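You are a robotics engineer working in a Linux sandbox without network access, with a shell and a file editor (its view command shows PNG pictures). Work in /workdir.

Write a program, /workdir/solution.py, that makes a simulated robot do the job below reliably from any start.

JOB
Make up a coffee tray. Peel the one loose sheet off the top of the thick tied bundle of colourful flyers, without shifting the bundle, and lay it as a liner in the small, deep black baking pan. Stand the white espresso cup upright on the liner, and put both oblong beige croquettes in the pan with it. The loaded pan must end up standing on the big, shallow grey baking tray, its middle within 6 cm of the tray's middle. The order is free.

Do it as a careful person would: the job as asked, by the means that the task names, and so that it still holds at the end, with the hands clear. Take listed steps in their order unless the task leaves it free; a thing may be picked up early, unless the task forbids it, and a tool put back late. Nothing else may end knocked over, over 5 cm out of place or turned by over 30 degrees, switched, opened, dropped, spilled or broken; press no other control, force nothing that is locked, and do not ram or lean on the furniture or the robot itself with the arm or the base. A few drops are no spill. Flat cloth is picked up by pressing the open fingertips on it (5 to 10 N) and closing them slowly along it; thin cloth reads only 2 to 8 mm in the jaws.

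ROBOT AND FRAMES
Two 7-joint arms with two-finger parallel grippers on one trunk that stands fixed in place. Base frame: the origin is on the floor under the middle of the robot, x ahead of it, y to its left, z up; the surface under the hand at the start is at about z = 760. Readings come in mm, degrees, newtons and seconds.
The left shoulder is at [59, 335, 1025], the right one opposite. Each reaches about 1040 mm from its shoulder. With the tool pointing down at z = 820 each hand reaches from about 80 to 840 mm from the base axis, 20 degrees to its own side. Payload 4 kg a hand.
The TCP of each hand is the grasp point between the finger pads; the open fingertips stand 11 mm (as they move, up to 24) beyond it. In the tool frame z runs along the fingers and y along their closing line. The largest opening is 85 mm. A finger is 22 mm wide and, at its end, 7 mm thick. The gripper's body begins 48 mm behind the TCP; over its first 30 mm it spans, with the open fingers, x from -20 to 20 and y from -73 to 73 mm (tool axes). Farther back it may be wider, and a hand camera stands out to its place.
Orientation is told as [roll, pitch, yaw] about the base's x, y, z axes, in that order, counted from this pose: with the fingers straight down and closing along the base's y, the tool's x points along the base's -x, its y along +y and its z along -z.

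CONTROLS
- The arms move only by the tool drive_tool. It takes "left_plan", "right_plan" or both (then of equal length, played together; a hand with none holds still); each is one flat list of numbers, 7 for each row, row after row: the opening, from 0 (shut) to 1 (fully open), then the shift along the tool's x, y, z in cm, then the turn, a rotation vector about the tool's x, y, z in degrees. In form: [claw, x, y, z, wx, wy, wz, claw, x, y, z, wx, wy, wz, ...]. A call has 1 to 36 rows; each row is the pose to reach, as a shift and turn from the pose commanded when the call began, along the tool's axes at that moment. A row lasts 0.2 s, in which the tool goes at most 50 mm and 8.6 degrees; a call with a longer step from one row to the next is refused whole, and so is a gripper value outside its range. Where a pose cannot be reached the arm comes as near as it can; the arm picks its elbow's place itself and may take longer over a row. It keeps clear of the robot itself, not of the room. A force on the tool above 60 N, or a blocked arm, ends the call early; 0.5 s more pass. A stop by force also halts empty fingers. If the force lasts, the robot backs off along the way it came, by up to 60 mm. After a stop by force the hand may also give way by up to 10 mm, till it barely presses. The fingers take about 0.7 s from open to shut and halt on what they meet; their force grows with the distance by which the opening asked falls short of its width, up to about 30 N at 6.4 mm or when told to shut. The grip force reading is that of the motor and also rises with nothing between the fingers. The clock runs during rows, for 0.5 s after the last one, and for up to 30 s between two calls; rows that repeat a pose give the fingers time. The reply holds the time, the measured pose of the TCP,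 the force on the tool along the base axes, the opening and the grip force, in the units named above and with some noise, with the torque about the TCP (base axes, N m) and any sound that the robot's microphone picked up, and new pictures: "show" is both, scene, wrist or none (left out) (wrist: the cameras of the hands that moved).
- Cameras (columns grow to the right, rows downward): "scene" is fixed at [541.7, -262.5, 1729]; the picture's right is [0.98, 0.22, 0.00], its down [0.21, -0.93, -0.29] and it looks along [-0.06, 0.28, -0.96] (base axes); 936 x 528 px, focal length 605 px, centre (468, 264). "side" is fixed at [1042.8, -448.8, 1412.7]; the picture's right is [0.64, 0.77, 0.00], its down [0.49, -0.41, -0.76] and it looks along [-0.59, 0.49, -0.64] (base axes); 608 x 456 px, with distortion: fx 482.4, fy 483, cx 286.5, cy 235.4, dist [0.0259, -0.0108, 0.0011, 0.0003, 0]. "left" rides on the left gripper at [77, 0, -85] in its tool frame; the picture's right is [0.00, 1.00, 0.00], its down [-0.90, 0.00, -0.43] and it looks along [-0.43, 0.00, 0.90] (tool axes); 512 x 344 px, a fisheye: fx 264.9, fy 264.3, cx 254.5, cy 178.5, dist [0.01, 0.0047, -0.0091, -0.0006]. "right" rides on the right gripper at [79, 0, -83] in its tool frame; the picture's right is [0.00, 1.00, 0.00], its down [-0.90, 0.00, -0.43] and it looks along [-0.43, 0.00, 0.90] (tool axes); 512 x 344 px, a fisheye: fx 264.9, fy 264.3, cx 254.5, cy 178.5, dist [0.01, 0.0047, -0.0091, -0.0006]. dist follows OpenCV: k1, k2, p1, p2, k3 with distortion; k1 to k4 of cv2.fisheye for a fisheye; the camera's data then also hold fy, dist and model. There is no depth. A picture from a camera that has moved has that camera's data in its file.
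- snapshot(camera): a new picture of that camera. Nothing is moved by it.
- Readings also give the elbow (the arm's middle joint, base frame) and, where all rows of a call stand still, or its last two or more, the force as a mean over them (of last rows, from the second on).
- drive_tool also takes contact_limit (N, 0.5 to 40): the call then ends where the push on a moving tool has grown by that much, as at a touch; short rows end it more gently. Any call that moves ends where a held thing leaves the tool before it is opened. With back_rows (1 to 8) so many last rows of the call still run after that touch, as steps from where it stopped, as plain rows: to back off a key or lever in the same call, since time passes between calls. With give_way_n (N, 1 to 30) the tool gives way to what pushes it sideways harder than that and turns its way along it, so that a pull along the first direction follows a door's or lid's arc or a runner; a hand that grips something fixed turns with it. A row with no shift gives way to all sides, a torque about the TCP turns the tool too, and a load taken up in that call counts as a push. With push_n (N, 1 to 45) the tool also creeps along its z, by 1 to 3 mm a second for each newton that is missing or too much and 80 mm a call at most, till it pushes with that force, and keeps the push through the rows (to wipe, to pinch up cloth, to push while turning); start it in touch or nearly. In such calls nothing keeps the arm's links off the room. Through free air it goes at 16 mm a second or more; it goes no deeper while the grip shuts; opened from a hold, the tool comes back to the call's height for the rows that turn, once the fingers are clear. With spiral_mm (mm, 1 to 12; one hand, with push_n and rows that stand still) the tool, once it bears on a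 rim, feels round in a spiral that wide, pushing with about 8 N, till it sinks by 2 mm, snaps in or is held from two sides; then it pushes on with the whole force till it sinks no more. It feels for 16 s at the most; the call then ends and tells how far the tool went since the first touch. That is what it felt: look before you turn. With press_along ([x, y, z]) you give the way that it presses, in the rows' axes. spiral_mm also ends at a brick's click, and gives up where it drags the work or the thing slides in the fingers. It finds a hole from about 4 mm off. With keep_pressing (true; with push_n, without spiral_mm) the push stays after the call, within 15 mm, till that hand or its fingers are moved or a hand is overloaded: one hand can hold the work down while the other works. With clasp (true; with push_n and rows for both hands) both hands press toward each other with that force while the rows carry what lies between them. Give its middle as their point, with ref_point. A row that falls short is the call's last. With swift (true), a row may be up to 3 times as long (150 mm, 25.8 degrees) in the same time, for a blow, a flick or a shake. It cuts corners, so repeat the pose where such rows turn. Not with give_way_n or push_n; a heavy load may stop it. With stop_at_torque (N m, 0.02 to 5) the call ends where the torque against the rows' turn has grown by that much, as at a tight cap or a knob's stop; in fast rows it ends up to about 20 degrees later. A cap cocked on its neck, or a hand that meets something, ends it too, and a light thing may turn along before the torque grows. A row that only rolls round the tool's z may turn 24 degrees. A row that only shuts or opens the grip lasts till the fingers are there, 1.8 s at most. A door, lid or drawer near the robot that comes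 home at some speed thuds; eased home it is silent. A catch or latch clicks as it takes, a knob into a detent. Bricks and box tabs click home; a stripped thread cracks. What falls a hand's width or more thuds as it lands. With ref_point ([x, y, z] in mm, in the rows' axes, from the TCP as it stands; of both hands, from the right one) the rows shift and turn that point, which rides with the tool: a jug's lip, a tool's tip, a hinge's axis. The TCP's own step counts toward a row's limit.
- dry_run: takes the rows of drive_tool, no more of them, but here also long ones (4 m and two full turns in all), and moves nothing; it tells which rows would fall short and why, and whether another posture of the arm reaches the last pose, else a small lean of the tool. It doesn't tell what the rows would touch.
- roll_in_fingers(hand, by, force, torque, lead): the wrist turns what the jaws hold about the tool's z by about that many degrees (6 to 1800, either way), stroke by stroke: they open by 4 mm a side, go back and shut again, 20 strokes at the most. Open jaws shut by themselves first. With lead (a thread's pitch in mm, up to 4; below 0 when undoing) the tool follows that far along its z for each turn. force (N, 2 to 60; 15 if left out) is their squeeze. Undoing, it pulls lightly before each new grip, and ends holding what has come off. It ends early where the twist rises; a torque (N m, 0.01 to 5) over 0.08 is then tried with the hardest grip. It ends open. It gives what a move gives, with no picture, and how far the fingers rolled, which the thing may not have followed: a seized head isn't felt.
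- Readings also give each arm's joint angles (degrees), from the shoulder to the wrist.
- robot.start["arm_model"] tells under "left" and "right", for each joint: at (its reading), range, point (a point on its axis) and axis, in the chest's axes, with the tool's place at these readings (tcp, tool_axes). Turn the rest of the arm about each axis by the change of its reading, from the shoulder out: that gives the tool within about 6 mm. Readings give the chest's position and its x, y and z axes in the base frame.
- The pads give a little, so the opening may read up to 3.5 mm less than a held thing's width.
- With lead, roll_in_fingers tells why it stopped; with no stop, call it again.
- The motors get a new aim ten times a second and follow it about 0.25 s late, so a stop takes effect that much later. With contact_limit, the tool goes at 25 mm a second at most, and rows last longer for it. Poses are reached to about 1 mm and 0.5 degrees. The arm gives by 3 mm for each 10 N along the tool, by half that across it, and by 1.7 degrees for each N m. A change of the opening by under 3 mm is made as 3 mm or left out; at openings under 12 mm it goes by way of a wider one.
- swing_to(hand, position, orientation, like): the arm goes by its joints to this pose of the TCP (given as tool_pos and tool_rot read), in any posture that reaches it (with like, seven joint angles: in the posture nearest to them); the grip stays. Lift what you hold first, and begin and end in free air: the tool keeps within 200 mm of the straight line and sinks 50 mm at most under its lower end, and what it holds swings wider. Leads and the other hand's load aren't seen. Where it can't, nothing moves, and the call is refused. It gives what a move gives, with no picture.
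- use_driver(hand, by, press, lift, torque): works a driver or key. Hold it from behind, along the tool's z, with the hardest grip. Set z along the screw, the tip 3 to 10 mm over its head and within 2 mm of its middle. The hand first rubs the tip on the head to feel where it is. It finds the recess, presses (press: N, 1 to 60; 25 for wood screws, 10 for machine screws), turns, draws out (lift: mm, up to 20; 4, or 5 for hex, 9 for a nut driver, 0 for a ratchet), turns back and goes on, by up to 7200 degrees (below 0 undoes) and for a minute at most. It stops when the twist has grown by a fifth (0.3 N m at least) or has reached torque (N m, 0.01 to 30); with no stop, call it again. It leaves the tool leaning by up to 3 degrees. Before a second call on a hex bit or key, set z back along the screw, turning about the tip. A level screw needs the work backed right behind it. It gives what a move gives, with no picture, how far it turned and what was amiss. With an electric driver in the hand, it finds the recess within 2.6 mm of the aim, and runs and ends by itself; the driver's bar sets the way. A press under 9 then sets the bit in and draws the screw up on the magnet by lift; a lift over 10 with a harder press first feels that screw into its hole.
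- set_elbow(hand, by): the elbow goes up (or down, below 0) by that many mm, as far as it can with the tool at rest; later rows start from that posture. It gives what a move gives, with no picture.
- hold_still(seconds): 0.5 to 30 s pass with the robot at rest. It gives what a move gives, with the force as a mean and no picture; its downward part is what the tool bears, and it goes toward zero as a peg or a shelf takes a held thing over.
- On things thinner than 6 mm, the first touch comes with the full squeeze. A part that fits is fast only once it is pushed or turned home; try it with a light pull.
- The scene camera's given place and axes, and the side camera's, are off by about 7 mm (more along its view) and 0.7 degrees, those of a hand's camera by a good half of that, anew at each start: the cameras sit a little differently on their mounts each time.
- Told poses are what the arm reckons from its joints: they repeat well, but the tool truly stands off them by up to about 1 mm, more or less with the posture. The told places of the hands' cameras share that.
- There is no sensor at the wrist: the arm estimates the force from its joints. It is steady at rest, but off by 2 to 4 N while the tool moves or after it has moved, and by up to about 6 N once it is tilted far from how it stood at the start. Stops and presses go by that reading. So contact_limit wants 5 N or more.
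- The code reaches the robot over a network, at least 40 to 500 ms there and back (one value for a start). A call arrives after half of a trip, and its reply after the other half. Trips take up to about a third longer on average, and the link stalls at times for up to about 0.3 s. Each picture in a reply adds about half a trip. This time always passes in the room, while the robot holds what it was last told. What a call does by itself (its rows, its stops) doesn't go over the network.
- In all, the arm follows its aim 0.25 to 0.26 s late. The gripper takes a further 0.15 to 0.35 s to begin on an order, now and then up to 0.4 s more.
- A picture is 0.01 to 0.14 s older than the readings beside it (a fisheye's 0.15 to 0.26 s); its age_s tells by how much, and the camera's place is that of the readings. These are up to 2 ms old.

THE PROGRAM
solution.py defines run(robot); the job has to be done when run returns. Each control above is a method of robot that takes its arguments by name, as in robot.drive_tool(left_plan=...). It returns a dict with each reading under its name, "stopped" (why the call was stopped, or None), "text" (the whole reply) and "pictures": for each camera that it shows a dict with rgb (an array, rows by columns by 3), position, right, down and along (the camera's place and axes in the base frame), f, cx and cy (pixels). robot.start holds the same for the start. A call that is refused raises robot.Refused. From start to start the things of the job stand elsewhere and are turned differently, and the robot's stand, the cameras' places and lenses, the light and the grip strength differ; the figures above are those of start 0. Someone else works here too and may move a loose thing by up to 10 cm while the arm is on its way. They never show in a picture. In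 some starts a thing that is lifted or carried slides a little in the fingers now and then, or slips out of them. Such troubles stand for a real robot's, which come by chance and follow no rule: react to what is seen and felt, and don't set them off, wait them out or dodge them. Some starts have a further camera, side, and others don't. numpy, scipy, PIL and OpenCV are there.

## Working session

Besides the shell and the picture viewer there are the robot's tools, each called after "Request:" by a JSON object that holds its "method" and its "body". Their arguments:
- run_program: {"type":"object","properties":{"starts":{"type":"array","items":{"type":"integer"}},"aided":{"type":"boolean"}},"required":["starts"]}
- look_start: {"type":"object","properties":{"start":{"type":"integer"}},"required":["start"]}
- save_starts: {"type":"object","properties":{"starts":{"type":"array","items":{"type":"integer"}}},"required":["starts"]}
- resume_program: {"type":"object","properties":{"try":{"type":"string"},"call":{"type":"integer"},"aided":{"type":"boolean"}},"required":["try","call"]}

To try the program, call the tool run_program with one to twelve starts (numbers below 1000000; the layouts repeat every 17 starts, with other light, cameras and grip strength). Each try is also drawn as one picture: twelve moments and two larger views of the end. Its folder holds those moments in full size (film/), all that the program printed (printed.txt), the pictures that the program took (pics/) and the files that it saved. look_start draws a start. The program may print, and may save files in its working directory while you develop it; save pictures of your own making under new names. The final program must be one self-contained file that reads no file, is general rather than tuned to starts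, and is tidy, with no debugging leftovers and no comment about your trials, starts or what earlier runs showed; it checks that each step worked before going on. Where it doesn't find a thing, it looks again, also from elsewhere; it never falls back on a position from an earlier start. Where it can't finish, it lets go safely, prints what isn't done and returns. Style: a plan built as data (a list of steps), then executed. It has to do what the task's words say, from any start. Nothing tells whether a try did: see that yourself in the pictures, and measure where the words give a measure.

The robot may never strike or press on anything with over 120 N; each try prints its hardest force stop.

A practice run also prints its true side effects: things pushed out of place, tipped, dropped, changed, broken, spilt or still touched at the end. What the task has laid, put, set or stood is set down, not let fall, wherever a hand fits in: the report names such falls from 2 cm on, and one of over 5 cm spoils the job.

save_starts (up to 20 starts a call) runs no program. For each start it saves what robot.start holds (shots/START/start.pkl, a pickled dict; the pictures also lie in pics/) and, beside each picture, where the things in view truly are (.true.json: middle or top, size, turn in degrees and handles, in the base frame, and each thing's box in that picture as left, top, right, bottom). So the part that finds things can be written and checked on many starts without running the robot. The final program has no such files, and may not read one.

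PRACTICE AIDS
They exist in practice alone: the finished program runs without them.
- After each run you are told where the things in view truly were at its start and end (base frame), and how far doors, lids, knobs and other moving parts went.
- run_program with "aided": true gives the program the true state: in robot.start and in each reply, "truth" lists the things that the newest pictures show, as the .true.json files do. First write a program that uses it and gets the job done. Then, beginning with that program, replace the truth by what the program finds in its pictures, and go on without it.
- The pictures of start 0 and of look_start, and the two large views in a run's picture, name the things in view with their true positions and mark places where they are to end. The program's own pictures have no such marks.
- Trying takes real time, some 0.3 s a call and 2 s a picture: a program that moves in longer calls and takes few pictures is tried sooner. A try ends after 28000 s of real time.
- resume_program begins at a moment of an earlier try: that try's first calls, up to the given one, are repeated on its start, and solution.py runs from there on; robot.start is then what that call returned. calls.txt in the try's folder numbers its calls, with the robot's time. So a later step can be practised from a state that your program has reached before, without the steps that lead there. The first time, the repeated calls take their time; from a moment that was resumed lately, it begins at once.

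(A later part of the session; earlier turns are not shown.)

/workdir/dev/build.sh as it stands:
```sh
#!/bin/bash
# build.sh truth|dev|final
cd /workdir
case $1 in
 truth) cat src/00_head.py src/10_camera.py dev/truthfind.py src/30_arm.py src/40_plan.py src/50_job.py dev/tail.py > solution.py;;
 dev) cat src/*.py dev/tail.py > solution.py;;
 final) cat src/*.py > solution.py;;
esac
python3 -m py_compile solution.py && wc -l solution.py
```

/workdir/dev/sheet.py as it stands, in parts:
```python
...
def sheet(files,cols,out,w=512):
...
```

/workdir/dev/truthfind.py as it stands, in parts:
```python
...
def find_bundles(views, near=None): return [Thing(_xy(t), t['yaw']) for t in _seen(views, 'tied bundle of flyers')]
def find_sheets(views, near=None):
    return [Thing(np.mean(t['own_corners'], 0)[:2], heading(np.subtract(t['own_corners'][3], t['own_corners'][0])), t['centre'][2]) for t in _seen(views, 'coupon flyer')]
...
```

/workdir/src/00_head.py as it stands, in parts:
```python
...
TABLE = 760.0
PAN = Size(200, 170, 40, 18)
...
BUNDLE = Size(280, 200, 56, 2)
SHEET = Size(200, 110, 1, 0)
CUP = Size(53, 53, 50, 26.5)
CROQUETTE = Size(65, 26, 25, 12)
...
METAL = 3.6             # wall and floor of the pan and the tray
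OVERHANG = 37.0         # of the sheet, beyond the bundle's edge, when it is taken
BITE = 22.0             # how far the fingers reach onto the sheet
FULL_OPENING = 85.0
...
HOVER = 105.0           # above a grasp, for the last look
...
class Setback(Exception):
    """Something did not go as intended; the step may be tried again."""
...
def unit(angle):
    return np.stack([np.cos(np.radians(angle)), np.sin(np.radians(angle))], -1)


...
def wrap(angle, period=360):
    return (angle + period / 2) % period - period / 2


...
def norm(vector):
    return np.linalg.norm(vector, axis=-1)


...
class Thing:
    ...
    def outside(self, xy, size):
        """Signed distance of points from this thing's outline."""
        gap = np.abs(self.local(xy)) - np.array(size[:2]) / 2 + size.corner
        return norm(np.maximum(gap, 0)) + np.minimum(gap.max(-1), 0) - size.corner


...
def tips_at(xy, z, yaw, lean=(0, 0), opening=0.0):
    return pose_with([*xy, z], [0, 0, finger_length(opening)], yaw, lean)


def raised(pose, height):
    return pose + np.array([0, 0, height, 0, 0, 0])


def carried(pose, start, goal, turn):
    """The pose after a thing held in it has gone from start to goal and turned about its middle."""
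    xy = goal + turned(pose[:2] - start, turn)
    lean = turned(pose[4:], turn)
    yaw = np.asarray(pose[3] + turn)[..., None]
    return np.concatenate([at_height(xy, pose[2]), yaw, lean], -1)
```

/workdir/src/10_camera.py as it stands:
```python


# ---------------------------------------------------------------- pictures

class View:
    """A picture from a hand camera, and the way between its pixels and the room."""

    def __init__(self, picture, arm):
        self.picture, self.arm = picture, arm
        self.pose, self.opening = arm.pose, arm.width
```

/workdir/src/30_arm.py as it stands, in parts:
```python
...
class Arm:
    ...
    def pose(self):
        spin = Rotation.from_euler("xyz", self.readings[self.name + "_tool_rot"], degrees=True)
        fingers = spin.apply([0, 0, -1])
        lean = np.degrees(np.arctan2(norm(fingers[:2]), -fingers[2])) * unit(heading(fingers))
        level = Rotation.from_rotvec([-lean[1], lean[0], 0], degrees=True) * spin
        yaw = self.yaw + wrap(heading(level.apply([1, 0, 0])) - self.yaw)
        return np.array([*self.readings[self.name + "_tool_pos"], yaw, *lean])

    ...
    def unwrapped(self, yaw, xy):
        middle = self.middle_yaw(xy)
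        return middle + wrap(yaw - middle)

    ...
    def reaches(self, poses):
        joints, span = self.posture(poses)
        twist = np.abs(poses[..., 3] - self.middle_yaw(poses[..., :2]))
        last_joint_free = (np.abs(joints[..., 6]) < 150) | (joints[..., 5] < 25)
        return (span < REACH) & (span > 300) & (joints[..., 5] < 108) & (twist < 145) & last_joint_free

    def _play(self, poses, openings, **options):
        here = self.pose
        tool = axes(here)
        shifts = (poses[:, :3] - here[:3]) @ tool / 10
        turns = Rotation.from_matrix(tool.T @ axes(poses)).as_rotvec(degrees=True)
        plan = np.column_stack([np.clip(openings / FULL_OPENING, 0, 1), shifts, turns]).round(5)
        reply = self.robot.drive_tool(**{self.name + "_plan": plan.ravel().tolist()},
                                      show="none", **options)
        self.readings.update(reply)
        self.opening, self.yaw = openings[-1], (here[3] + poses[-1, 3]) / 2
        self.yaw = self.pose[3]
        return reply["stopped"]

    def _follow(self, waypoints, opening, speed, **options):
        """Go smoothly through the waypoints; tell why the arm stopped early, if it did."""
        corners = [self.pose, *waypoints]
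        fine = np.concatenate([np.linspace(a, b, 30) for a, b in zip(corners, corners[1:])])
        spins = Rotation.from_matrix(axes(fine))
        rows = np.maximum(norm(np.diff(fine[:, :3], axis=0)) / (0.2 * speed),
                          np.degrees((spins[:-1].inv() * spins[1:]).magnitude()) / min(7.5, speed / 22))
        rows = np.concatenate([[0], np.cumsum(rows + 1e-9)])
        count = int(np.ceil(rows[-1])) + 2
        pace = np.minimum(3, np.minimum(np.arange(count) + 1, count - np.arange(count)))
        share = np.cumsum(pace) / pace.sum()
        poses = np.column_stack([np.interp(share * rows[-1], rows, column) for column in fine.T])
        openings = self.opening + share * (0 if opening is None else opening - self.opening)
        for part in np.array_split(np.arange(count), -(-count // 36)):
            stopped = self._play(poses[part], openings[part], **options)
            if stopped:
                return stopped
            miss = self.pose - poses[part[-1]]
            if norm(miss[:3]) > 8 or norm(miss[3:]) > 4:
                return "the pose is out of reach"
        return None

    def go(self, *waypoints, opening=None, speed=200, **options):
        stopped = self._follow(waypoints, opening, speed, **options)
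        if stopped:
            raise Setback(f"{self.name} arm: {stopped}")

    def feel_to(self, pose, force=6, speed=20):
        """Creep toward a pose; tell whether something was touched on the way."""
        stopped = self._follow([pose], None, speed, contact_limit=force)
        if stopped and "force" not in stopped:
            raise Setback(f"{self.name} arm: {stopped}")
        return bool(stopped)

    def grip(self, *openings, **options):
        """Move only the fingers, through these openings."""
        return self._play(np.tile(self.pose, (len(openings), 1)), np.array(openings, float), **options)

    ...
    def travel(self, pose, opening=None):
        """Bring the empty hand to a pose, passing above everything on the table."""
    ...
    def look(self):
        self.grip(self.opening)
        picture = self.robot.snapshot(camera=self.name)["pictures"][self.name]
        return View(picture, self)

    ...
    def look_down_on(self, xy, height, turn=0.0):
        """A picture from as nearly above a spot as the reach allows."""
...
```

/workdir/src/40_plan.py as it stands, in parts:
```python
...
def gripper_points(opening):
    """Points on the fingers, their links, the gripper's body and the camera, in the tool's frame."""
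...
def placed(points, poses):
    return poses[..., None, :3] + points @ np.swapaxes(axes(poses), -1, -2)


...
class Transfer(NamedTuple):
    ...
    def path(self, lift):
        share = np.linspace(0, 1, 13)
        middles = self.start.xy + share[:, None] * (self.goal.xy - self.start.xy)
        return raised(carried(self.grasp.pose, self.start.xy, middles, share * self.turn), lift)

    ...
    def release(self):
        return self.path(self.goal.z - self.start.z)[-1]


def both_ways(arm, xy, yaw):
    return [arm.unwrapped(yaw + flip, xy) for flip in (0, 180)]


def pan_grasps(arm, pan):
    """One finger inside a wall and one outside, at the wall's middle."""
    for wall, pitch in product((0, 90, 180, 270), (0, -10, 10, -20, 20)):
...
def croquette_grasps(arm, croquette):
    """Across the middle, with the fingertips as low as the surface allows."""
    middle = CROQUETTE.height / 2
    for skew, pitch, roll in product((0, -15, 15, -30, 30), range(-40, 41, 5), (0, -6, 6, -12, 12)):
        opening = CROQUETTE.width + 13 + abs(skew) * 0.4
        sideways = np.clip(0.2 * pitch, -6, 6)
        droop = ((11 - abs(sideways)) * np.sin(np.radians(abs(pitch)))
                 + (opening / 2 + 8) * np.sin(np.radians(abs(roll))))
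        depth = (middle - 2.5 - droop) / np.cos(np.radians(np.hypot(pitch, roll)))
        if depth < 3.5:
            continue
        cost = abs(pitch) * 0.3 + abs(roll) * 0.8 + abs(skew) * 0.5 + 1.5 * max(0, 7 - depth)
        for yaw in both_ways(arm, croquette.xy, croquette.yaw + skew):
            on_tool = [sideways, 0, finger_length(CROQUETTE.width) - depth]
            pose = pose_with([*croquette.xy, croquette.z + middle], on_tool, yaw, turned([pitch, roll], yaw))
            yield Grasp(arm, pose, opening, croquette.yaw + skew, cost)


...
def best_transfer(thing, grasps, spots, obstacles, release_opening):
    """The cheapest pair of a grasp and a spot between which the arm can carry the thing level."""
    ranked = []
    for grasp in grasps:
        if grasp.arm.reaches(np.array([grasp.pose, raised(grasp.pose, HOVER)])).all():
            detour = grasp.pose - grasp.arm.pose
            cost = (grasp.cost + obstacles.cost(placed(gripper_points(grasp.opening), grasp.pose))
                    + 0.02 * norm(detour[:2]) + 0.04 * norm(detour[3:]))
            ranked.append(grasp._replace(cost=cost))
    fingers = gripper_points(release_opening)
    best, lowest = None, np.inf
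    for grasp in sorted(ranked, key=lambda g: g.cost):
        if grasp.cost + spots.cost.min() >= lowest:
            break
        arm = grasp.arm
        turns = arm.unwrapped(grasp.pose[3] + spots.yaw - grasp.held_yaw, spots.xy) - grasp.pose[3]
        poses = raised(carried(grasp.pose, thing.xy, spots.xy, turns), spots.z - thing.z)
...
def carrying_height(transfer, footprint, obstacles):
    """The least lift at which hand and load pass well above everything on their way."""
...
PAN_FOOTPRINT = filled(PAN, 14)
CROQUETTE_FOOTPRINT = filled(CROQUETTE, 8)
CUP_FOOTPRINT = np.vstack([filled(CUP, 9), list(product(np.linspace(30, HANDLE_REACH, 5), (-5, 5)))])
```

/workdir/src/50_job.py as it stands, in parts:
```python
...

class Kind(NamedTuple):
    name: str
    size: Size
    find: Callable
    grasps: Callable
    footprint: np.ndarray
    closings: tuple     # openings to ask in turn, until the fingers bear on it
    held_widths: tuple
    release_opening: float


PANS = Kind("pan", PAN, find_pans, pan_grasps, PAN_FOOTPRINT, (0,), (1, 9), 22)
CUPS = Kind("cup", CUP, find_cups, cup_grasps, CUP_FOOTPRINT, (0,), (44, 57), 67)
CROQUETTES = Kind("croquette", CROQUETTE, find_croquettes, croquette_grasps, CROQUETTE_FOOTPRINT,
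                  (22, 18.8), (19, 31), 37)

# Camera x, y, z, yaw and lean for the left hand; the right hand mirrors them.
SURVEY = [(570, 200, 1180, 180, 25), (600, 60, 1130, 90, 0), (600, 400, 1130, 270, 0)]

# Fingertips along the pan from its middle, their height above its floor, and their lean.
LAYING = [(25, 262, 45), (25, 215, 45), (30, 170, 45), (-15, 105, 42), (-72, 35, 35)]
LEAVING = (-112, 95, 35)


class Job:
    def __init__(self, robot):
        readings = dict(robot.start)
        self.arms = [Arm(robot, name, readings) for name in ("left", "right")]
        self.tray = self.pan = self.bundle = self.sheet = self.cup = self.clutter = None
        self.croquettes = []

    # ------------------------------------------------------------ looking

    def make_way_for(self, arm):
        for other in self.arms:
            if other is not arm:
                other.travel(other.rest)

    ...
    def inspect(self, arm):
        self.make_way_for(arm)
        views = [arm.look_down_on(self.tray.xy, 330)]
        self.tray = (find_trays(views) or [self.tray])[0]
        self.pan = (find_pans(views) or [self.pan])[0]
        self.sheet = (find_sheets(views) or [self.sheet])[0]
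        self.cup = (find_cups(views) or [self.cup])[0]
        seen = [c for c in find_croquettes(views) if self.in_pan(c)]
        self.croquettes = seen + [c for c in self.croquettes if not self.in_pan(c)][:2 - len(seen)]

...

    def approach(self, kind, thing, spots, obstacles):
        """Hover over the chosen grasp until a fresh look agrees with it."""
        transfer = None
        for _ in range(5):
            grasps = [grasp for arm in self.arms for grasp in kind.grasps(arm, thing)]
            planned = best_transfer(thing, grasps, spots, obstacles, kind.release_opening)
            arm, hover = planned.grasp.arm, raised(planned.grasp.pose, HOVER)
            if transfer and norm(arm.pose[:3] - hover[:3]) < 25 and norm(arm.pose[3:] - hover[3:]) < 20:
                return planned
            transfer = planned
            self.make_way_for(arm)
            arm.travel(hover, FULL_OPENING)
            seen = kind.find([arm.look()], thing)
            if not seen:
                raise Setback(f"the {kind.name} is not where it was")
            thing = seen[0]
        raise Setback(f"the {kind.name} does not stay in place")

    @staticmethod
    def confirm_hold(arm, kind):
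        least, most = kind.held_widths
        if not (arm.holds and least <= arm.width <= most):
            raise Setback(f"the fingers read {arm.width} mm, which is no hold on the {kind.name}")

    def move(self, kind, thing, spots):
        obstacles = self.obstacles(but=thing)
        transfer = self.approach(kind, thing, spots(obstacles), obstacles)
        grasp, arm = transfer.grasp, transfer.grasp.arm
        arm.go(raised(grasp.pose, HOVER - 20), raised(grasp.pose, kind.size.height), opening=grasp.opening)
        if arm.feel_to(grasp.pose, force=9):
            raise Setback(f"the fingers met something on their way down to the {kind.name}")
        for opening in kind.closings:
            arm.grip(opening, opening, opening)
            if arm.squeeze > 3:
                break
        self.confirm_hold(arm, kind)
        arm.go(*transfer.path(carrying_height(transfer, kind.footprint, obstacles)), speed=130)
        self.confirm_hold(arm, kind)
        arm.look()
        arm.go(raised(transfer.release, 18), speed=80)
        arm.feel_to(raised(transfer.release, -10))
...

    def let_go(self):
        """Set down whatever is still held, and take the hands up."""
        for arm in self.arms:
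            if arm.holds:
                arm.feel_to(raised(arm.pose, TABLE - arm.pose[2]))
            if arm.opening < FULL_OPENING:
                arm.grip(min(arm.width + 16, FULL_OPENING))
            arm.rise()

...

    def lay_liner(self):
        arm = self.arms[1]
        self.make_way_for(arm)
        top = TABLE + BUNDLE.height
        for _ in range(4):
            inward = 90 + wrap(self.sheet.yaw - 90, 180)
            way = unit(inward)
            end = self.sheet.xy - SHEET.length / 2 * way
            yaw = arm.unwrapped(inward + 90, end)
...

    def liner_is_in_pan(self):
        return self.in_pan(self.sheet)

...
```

View /workdir/dev/s.jpg

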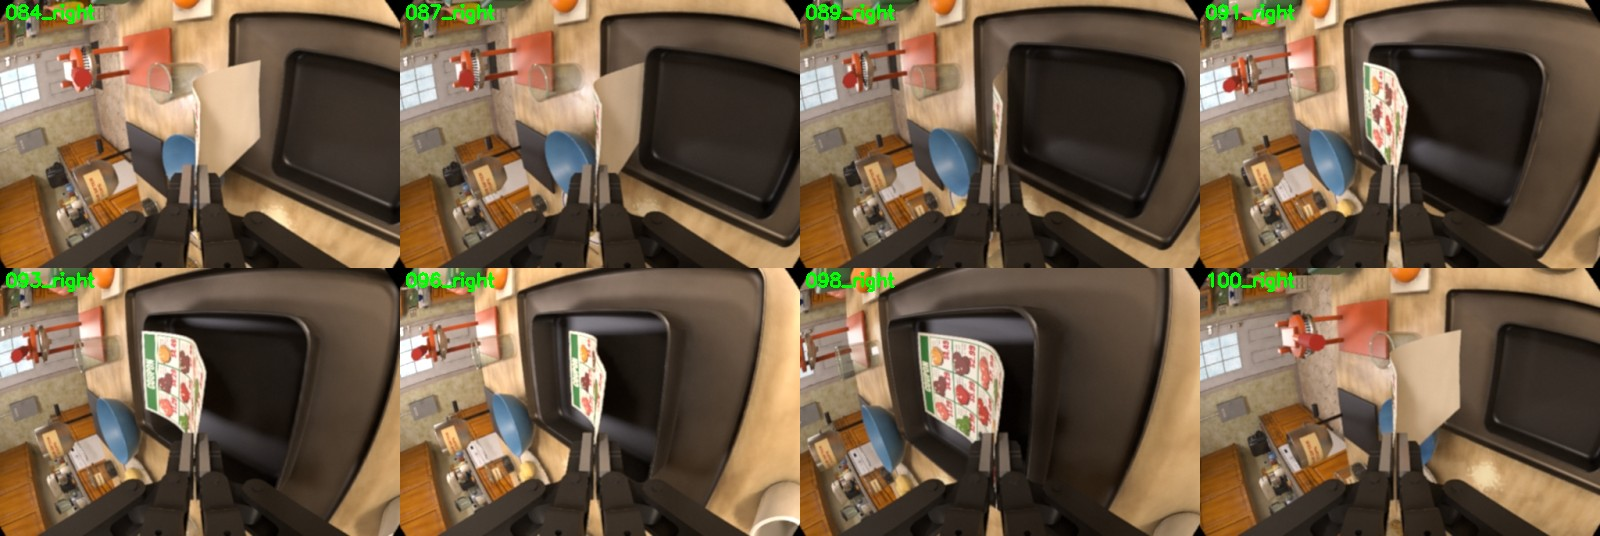

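```bash
cd /workdir; cat >> src/40_plan.py <<'E'


# ---------------------------------------------------------------- handling the sheet

# A stage is where the fingertips are along a track, their height above it, and their lean.
REACHING_UNDER = [(-25, 60, 62), (-18, -6, 62), (BITE, -6, 62)]
CLOSING = [(BITE, height, 62) for height in np.linspace(-5, 1, 6)]
PEELING = [(BITE + 15, 55, 50), (BITE + 70, 215, 45)]
# The free end is drawn in over the far rim, so that its edge never stubs against the floor.
TRAILING = [(85, 262, 45), (85, 190, 45), (40, 178, 45), (0, 154, 45), (-35, 120, 45),
            (-55, 95, 45), (-85, 95, 45), (-78, 50, 40), (-68, 33, 35)]
LEAVING = [(-108, 93, 35)]
SHEET_OPENING = 36.0


class Track(NamedTuple):
    """An upright plane in which the fingers move, lean and close."""
    xy: np.ndarray
    z: float
    way: float
    yaw: float

    def poses(self, stages):
        way = unit(self.way)
        return np.array([tips_at(self.xy + along * way, self.z + height, self.yaw, lean * way)
                         for along, height, lean in stages])


class Lining(NamedTuple):
    arm: Arm
    slide: float        # how far the sheet has still to be slid over the edge
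    take: Track         # from the end of the sheet, once it has been slid
    lay: Track          # from the middle of the pan


def best_lining(arms, sheet, bundle, pan, obstacles):
    """The hand, the end of the sheet and the way into the pan that leave the most room."""
    slides = np.arange(-80.0, BUNDLE.length)
    options = []
    for arm, inward, along, flip in product(arms, (sheet.yaw, sheet.yaw + 180),
                                            (pan.yaw, pan.yaw + 180), (90, -90)):
        ends = sheet.xy - (SHEET.length / 2 + slides[:, None]) * unit(inward)
        k = np.argmax(bundle.outside(ends, BUNDLE) >= OVERHANG)
        take = Track(ends[k], TABLE + BUNDLE.height, inward, arm.unwrapped(inward + flip, ends[k]))
        lay = Track(pan.xy, pan.z + METAL, along, take.yaw + wrap(along - inward))
        if arm.reaches(np.vstack([take.poses(REACHING_UNDER + PEELING), lay.poses(TRAILING + LEAVING)])).all():
            crowded = obstacles.cost(placed(gripper_points(SHEET_OPENING), take.poses(REACHING_UNDER))).max()
            cost = crowded + 0.2 * abs(slides[k]) + 0.05 * norm(take.xy - arm.shoulder[:2])
            options.append((cost, Lining(arm, slides[k], take, lay)))
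    if not options:
        raise Setback("neither end of the sheet is within reach")
    return min(options, key=lambda option: option[0])[1]
E
python3 - <<'E'
p='src/40_plan.py'; s=open(p).read()
s=s.replace("""        return self.path(self.goal.z - self.start.z)[-1]
""","""        return self.path(self.goal.z - self.start.z)[-1]

    def starting_at(self, thing, symmetry):
        \"\"\"The same transfer, for a thing that lies a little differently.\"\"\"
        turn = wrap(thing.yaw - self.start.yaw, symmetry)
        grasp = self.grasp._replace(pose=carried(self.grasp.pose, self.start.xy, thing.xy, turn),
                                    held_yaw=self.grasp.held_yaw + turn)
        return Transfer(grasp, replace(thing, yaw=self.start.yaw + turn), self.goal, self.turn - turn)
""")
s=s.replace("product((0, -15, 15, -30, 30), range(-40","product((0, -15, 15), range(-40")
s=s.replace("""            detour = grasp.pose - grasp.arm.pose
            cost = (grasp.cost + obstacles.cost(placed(gripper_points(grasp.opening), grasp.pose))
                    + 0.02 * norm(detour[:2]) + 0.04 * norm(detour[3:]))
""","""            cost = (grasp.cost + obstacles.cost(placed(gripper_points(grasp.opening), grasp.pose))
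                    + 0.02 * norm(thing.xy - grasp.arm.shoulder[:2]))
""")
open(p,'w').write(s)

p='src/30_arm.py'; s=open(p).read()
s=s.replace("def _play(","def play(").replace("self._play(","self.play(")
open(p,'w').write(s)

p='src/50_job.py'; s=open(p).read()
a=s.index("class Kind"); b=s.index("class Job:")
s=s[:a]+'''class Kind(NamedTuple):
    name: str
    size: Size
    symmetry: float
    find: Callable
    grasps: Callable
    footprint: np.ndarray
    closing: float
    held_widths: tuple
    release_opening: float


PANS = Kind("pan", PAN, 180, find_pans, pan_grasps, PAN_FOOTPRINT, 0, (1, 9), 22)
CUPS = Kind("cup", CUP, 360, find_cups, cup_grasps, CUP_FOOTPRINT, 0, (44, 57), 67)
# Closing 3 to 4 mm under its width squeezes a croquette with 10 to 15 N; shut jaws crush it.
CROQUETTES = Kind("croquette", CROQUETTE, 180, find_croquettes, croquette_grasps, CROQUETTE_FOOTPRINT,
                  20, (20, 31), 37)

# Camera x, y, z, yaw and lean for the left hand; the right hand mirrors them.
SURVEY = [(570, 200, 1180, 180, 25), (600, 60, 1130, 90, 0), (600, 400, 1130, 270, 0)]


'''+s[b:]
a=s.index("    def approach("); b=s.index("    def let_go(")
s=s[:a]+'''    def approach(self, kind, thing, spots, obstacles):
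        """Come down to just above a thing, looking on the way and following it if it has moved."""
        for _ in range(5):
            grasps = [grasp for arm in self.arms for grasp in kind.grasps(arm, thing)]
            transfer = best_transfer(thing, grasps, spots, obstacles, kind.release_opening)
            arm = transfer.grasp.arm
            self.make_way_for(arm)
            for height, opening in ((HOVER, FULL_OPENING), (kind.size.height, transfer.grasp.opening)):
                arm.travel(raised(transfer.grasp.pose, height), opening)
                seen = kind.find([arm.look()], thing)
                if not seen:
                    raise Setback(f"the {kind.name} is not where it was")
                moved = (norm(seen[0].xy - thing.xy) > 14
                         or abs(wrap(seen[0].yaw - thing.yaw, kind.symmetry)) > 20)
                thing = seen[0]
                if moved:
                    break
                transfer = transfer.starting_at(thing, kind.symmetry)
            else:
                return transfer
        raise Setback(f"the {kind.name} does not stay in place")

    @staticmethod
    def confirm_hold(arm, kind):
        least, most = kind.held_widths
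        if not (arm.holds and least <= arm.width <= most):
            raise Setback(f"the fingers read {arm.width} mm, which is no hold on the {kind.name}")

    def move(self, kind, thing, spots):
        obstacles = self.obstacles(but=thing)
        transfer = self.approach(kind, thing, spots(obstacles), obstacles)
        grasp, arm = transfer.grasp, transfer.grasp.arm
        arm.travel(raised(grasp.pose, kind.size.height))
        if arm.feel_to(grasp.pose, force=9):
            raise Setback(f"the fingers met something on their way down to the {kind.name}")
        arm.grip(kind.closing, kind.closing)
        self.confirm_hold(arm, kind)
        arm.go(*transfer.path(carrying_height(transfer, kind.footprint, obstacles)), speed=130)
        self.confirm_hold(arm, kind)
        arm.look()
        arm.go(raised(transfer.release, 18), speed=80)
        arm.feel_to(raised(transfer.release, -10))
        arm.grip(kind.release_opening, kind.release_opening)
        arm.go(raised(transfer.release, HOVER), speed=120)
        return arm, transfer.goal

'''+s[b:]
a=s.index("    def lay_liner("); b=s.index("    def liner_is_in_pan(")
s=s[:a]+'''    def lining(self):
        return best_lining(self.arms, self.sheet, self.bundle, self.pan, self.obstacles())

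    @staticmethod
    def drag(arm, track, start, end):
        """Press the shut fingertips on the sheet and slide it along the track."""
        above, below, goal = track.poses([(start, 9, 0), (start, -9, 0), (end, 0, 0)])
        arm.travel(raised(above, 30), 0)
        arm.go(above)
        if not arm.feel_to(below, force=5):
            raise Setback("the fingers did not touch the sheet")
        arm.grip(0, 0, push_n=5)
        arm.go(raised(goal, arm.pose[2] - goal[2]), speed=20, push_n=5)
        arm.go(raised(arm.pose, 40))

    def slide_sheet_over_edge(self):
        for _ in range(5):
            arm, slide, take, _ = self.lining()
            self.make_way_for(arm)
            arm.travel(take.poses([(max(slide, 0) + 60, 150, 0)])[0], FULL_OPENING)
            views = [arm.look()]
            self.sheet, self.bundle = find_sheets(views, self.sheet)[0], find_bundles(views, self.bundle)[0]
            lining = self.lining()
            if abs(lining.slide) < 6:
                return lining
            end = OVERHANG + 12 + max(0, -lining.slide)
            self.make_way_for(lining.arm)
            self.drag(lining.arm, lining.take, end + lining.slide, end)
        raise Setback("the sheet does not slide over the edge")

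    def lay_liner(self):
        arm, _, take, lay = self.slide_sheet_over_edge()
        above, beside, under = take.poses(REACHING_UNDER)
        arm.travel(above, SHEET_OPENING)
        arm.go(beside, speed=100)
        arm.go(under, speed=50)
        arm.play(take.poses(CLOSING), np.linspace(30, 0, len(CLOSING)))
        arm.grip(0, 0)
        if not arm.holds:
            raise Setback("the fingers missed the sheet")
        arm.go(*take.poses(PEELING), speed=100)
        arm.go(lay.poses(TRAILING)[0], speed=150)
        arm.look()
        if not arm.holds:
            raise Setback("the sheet has slipped out")
        arm.go(*lay.poses(TRAILING), speed=60)
        arm.look()
        arm.grip(16, 16)
        arm.go(*lay.poses(LEAVING), speed=60)
        self.inspect(arm)

'''+s[b:]
s=s.replace("""        views = [arm.look_down_on(self.tray.xy, 330)]
""","""        views = [arm.look_down_on(self.pan.xy, 300, turn) for turn in (-35, 35)]
""")
open(p,'w').write(s)
E
dev/build.sh truth
```

```text
935 solution.py
```

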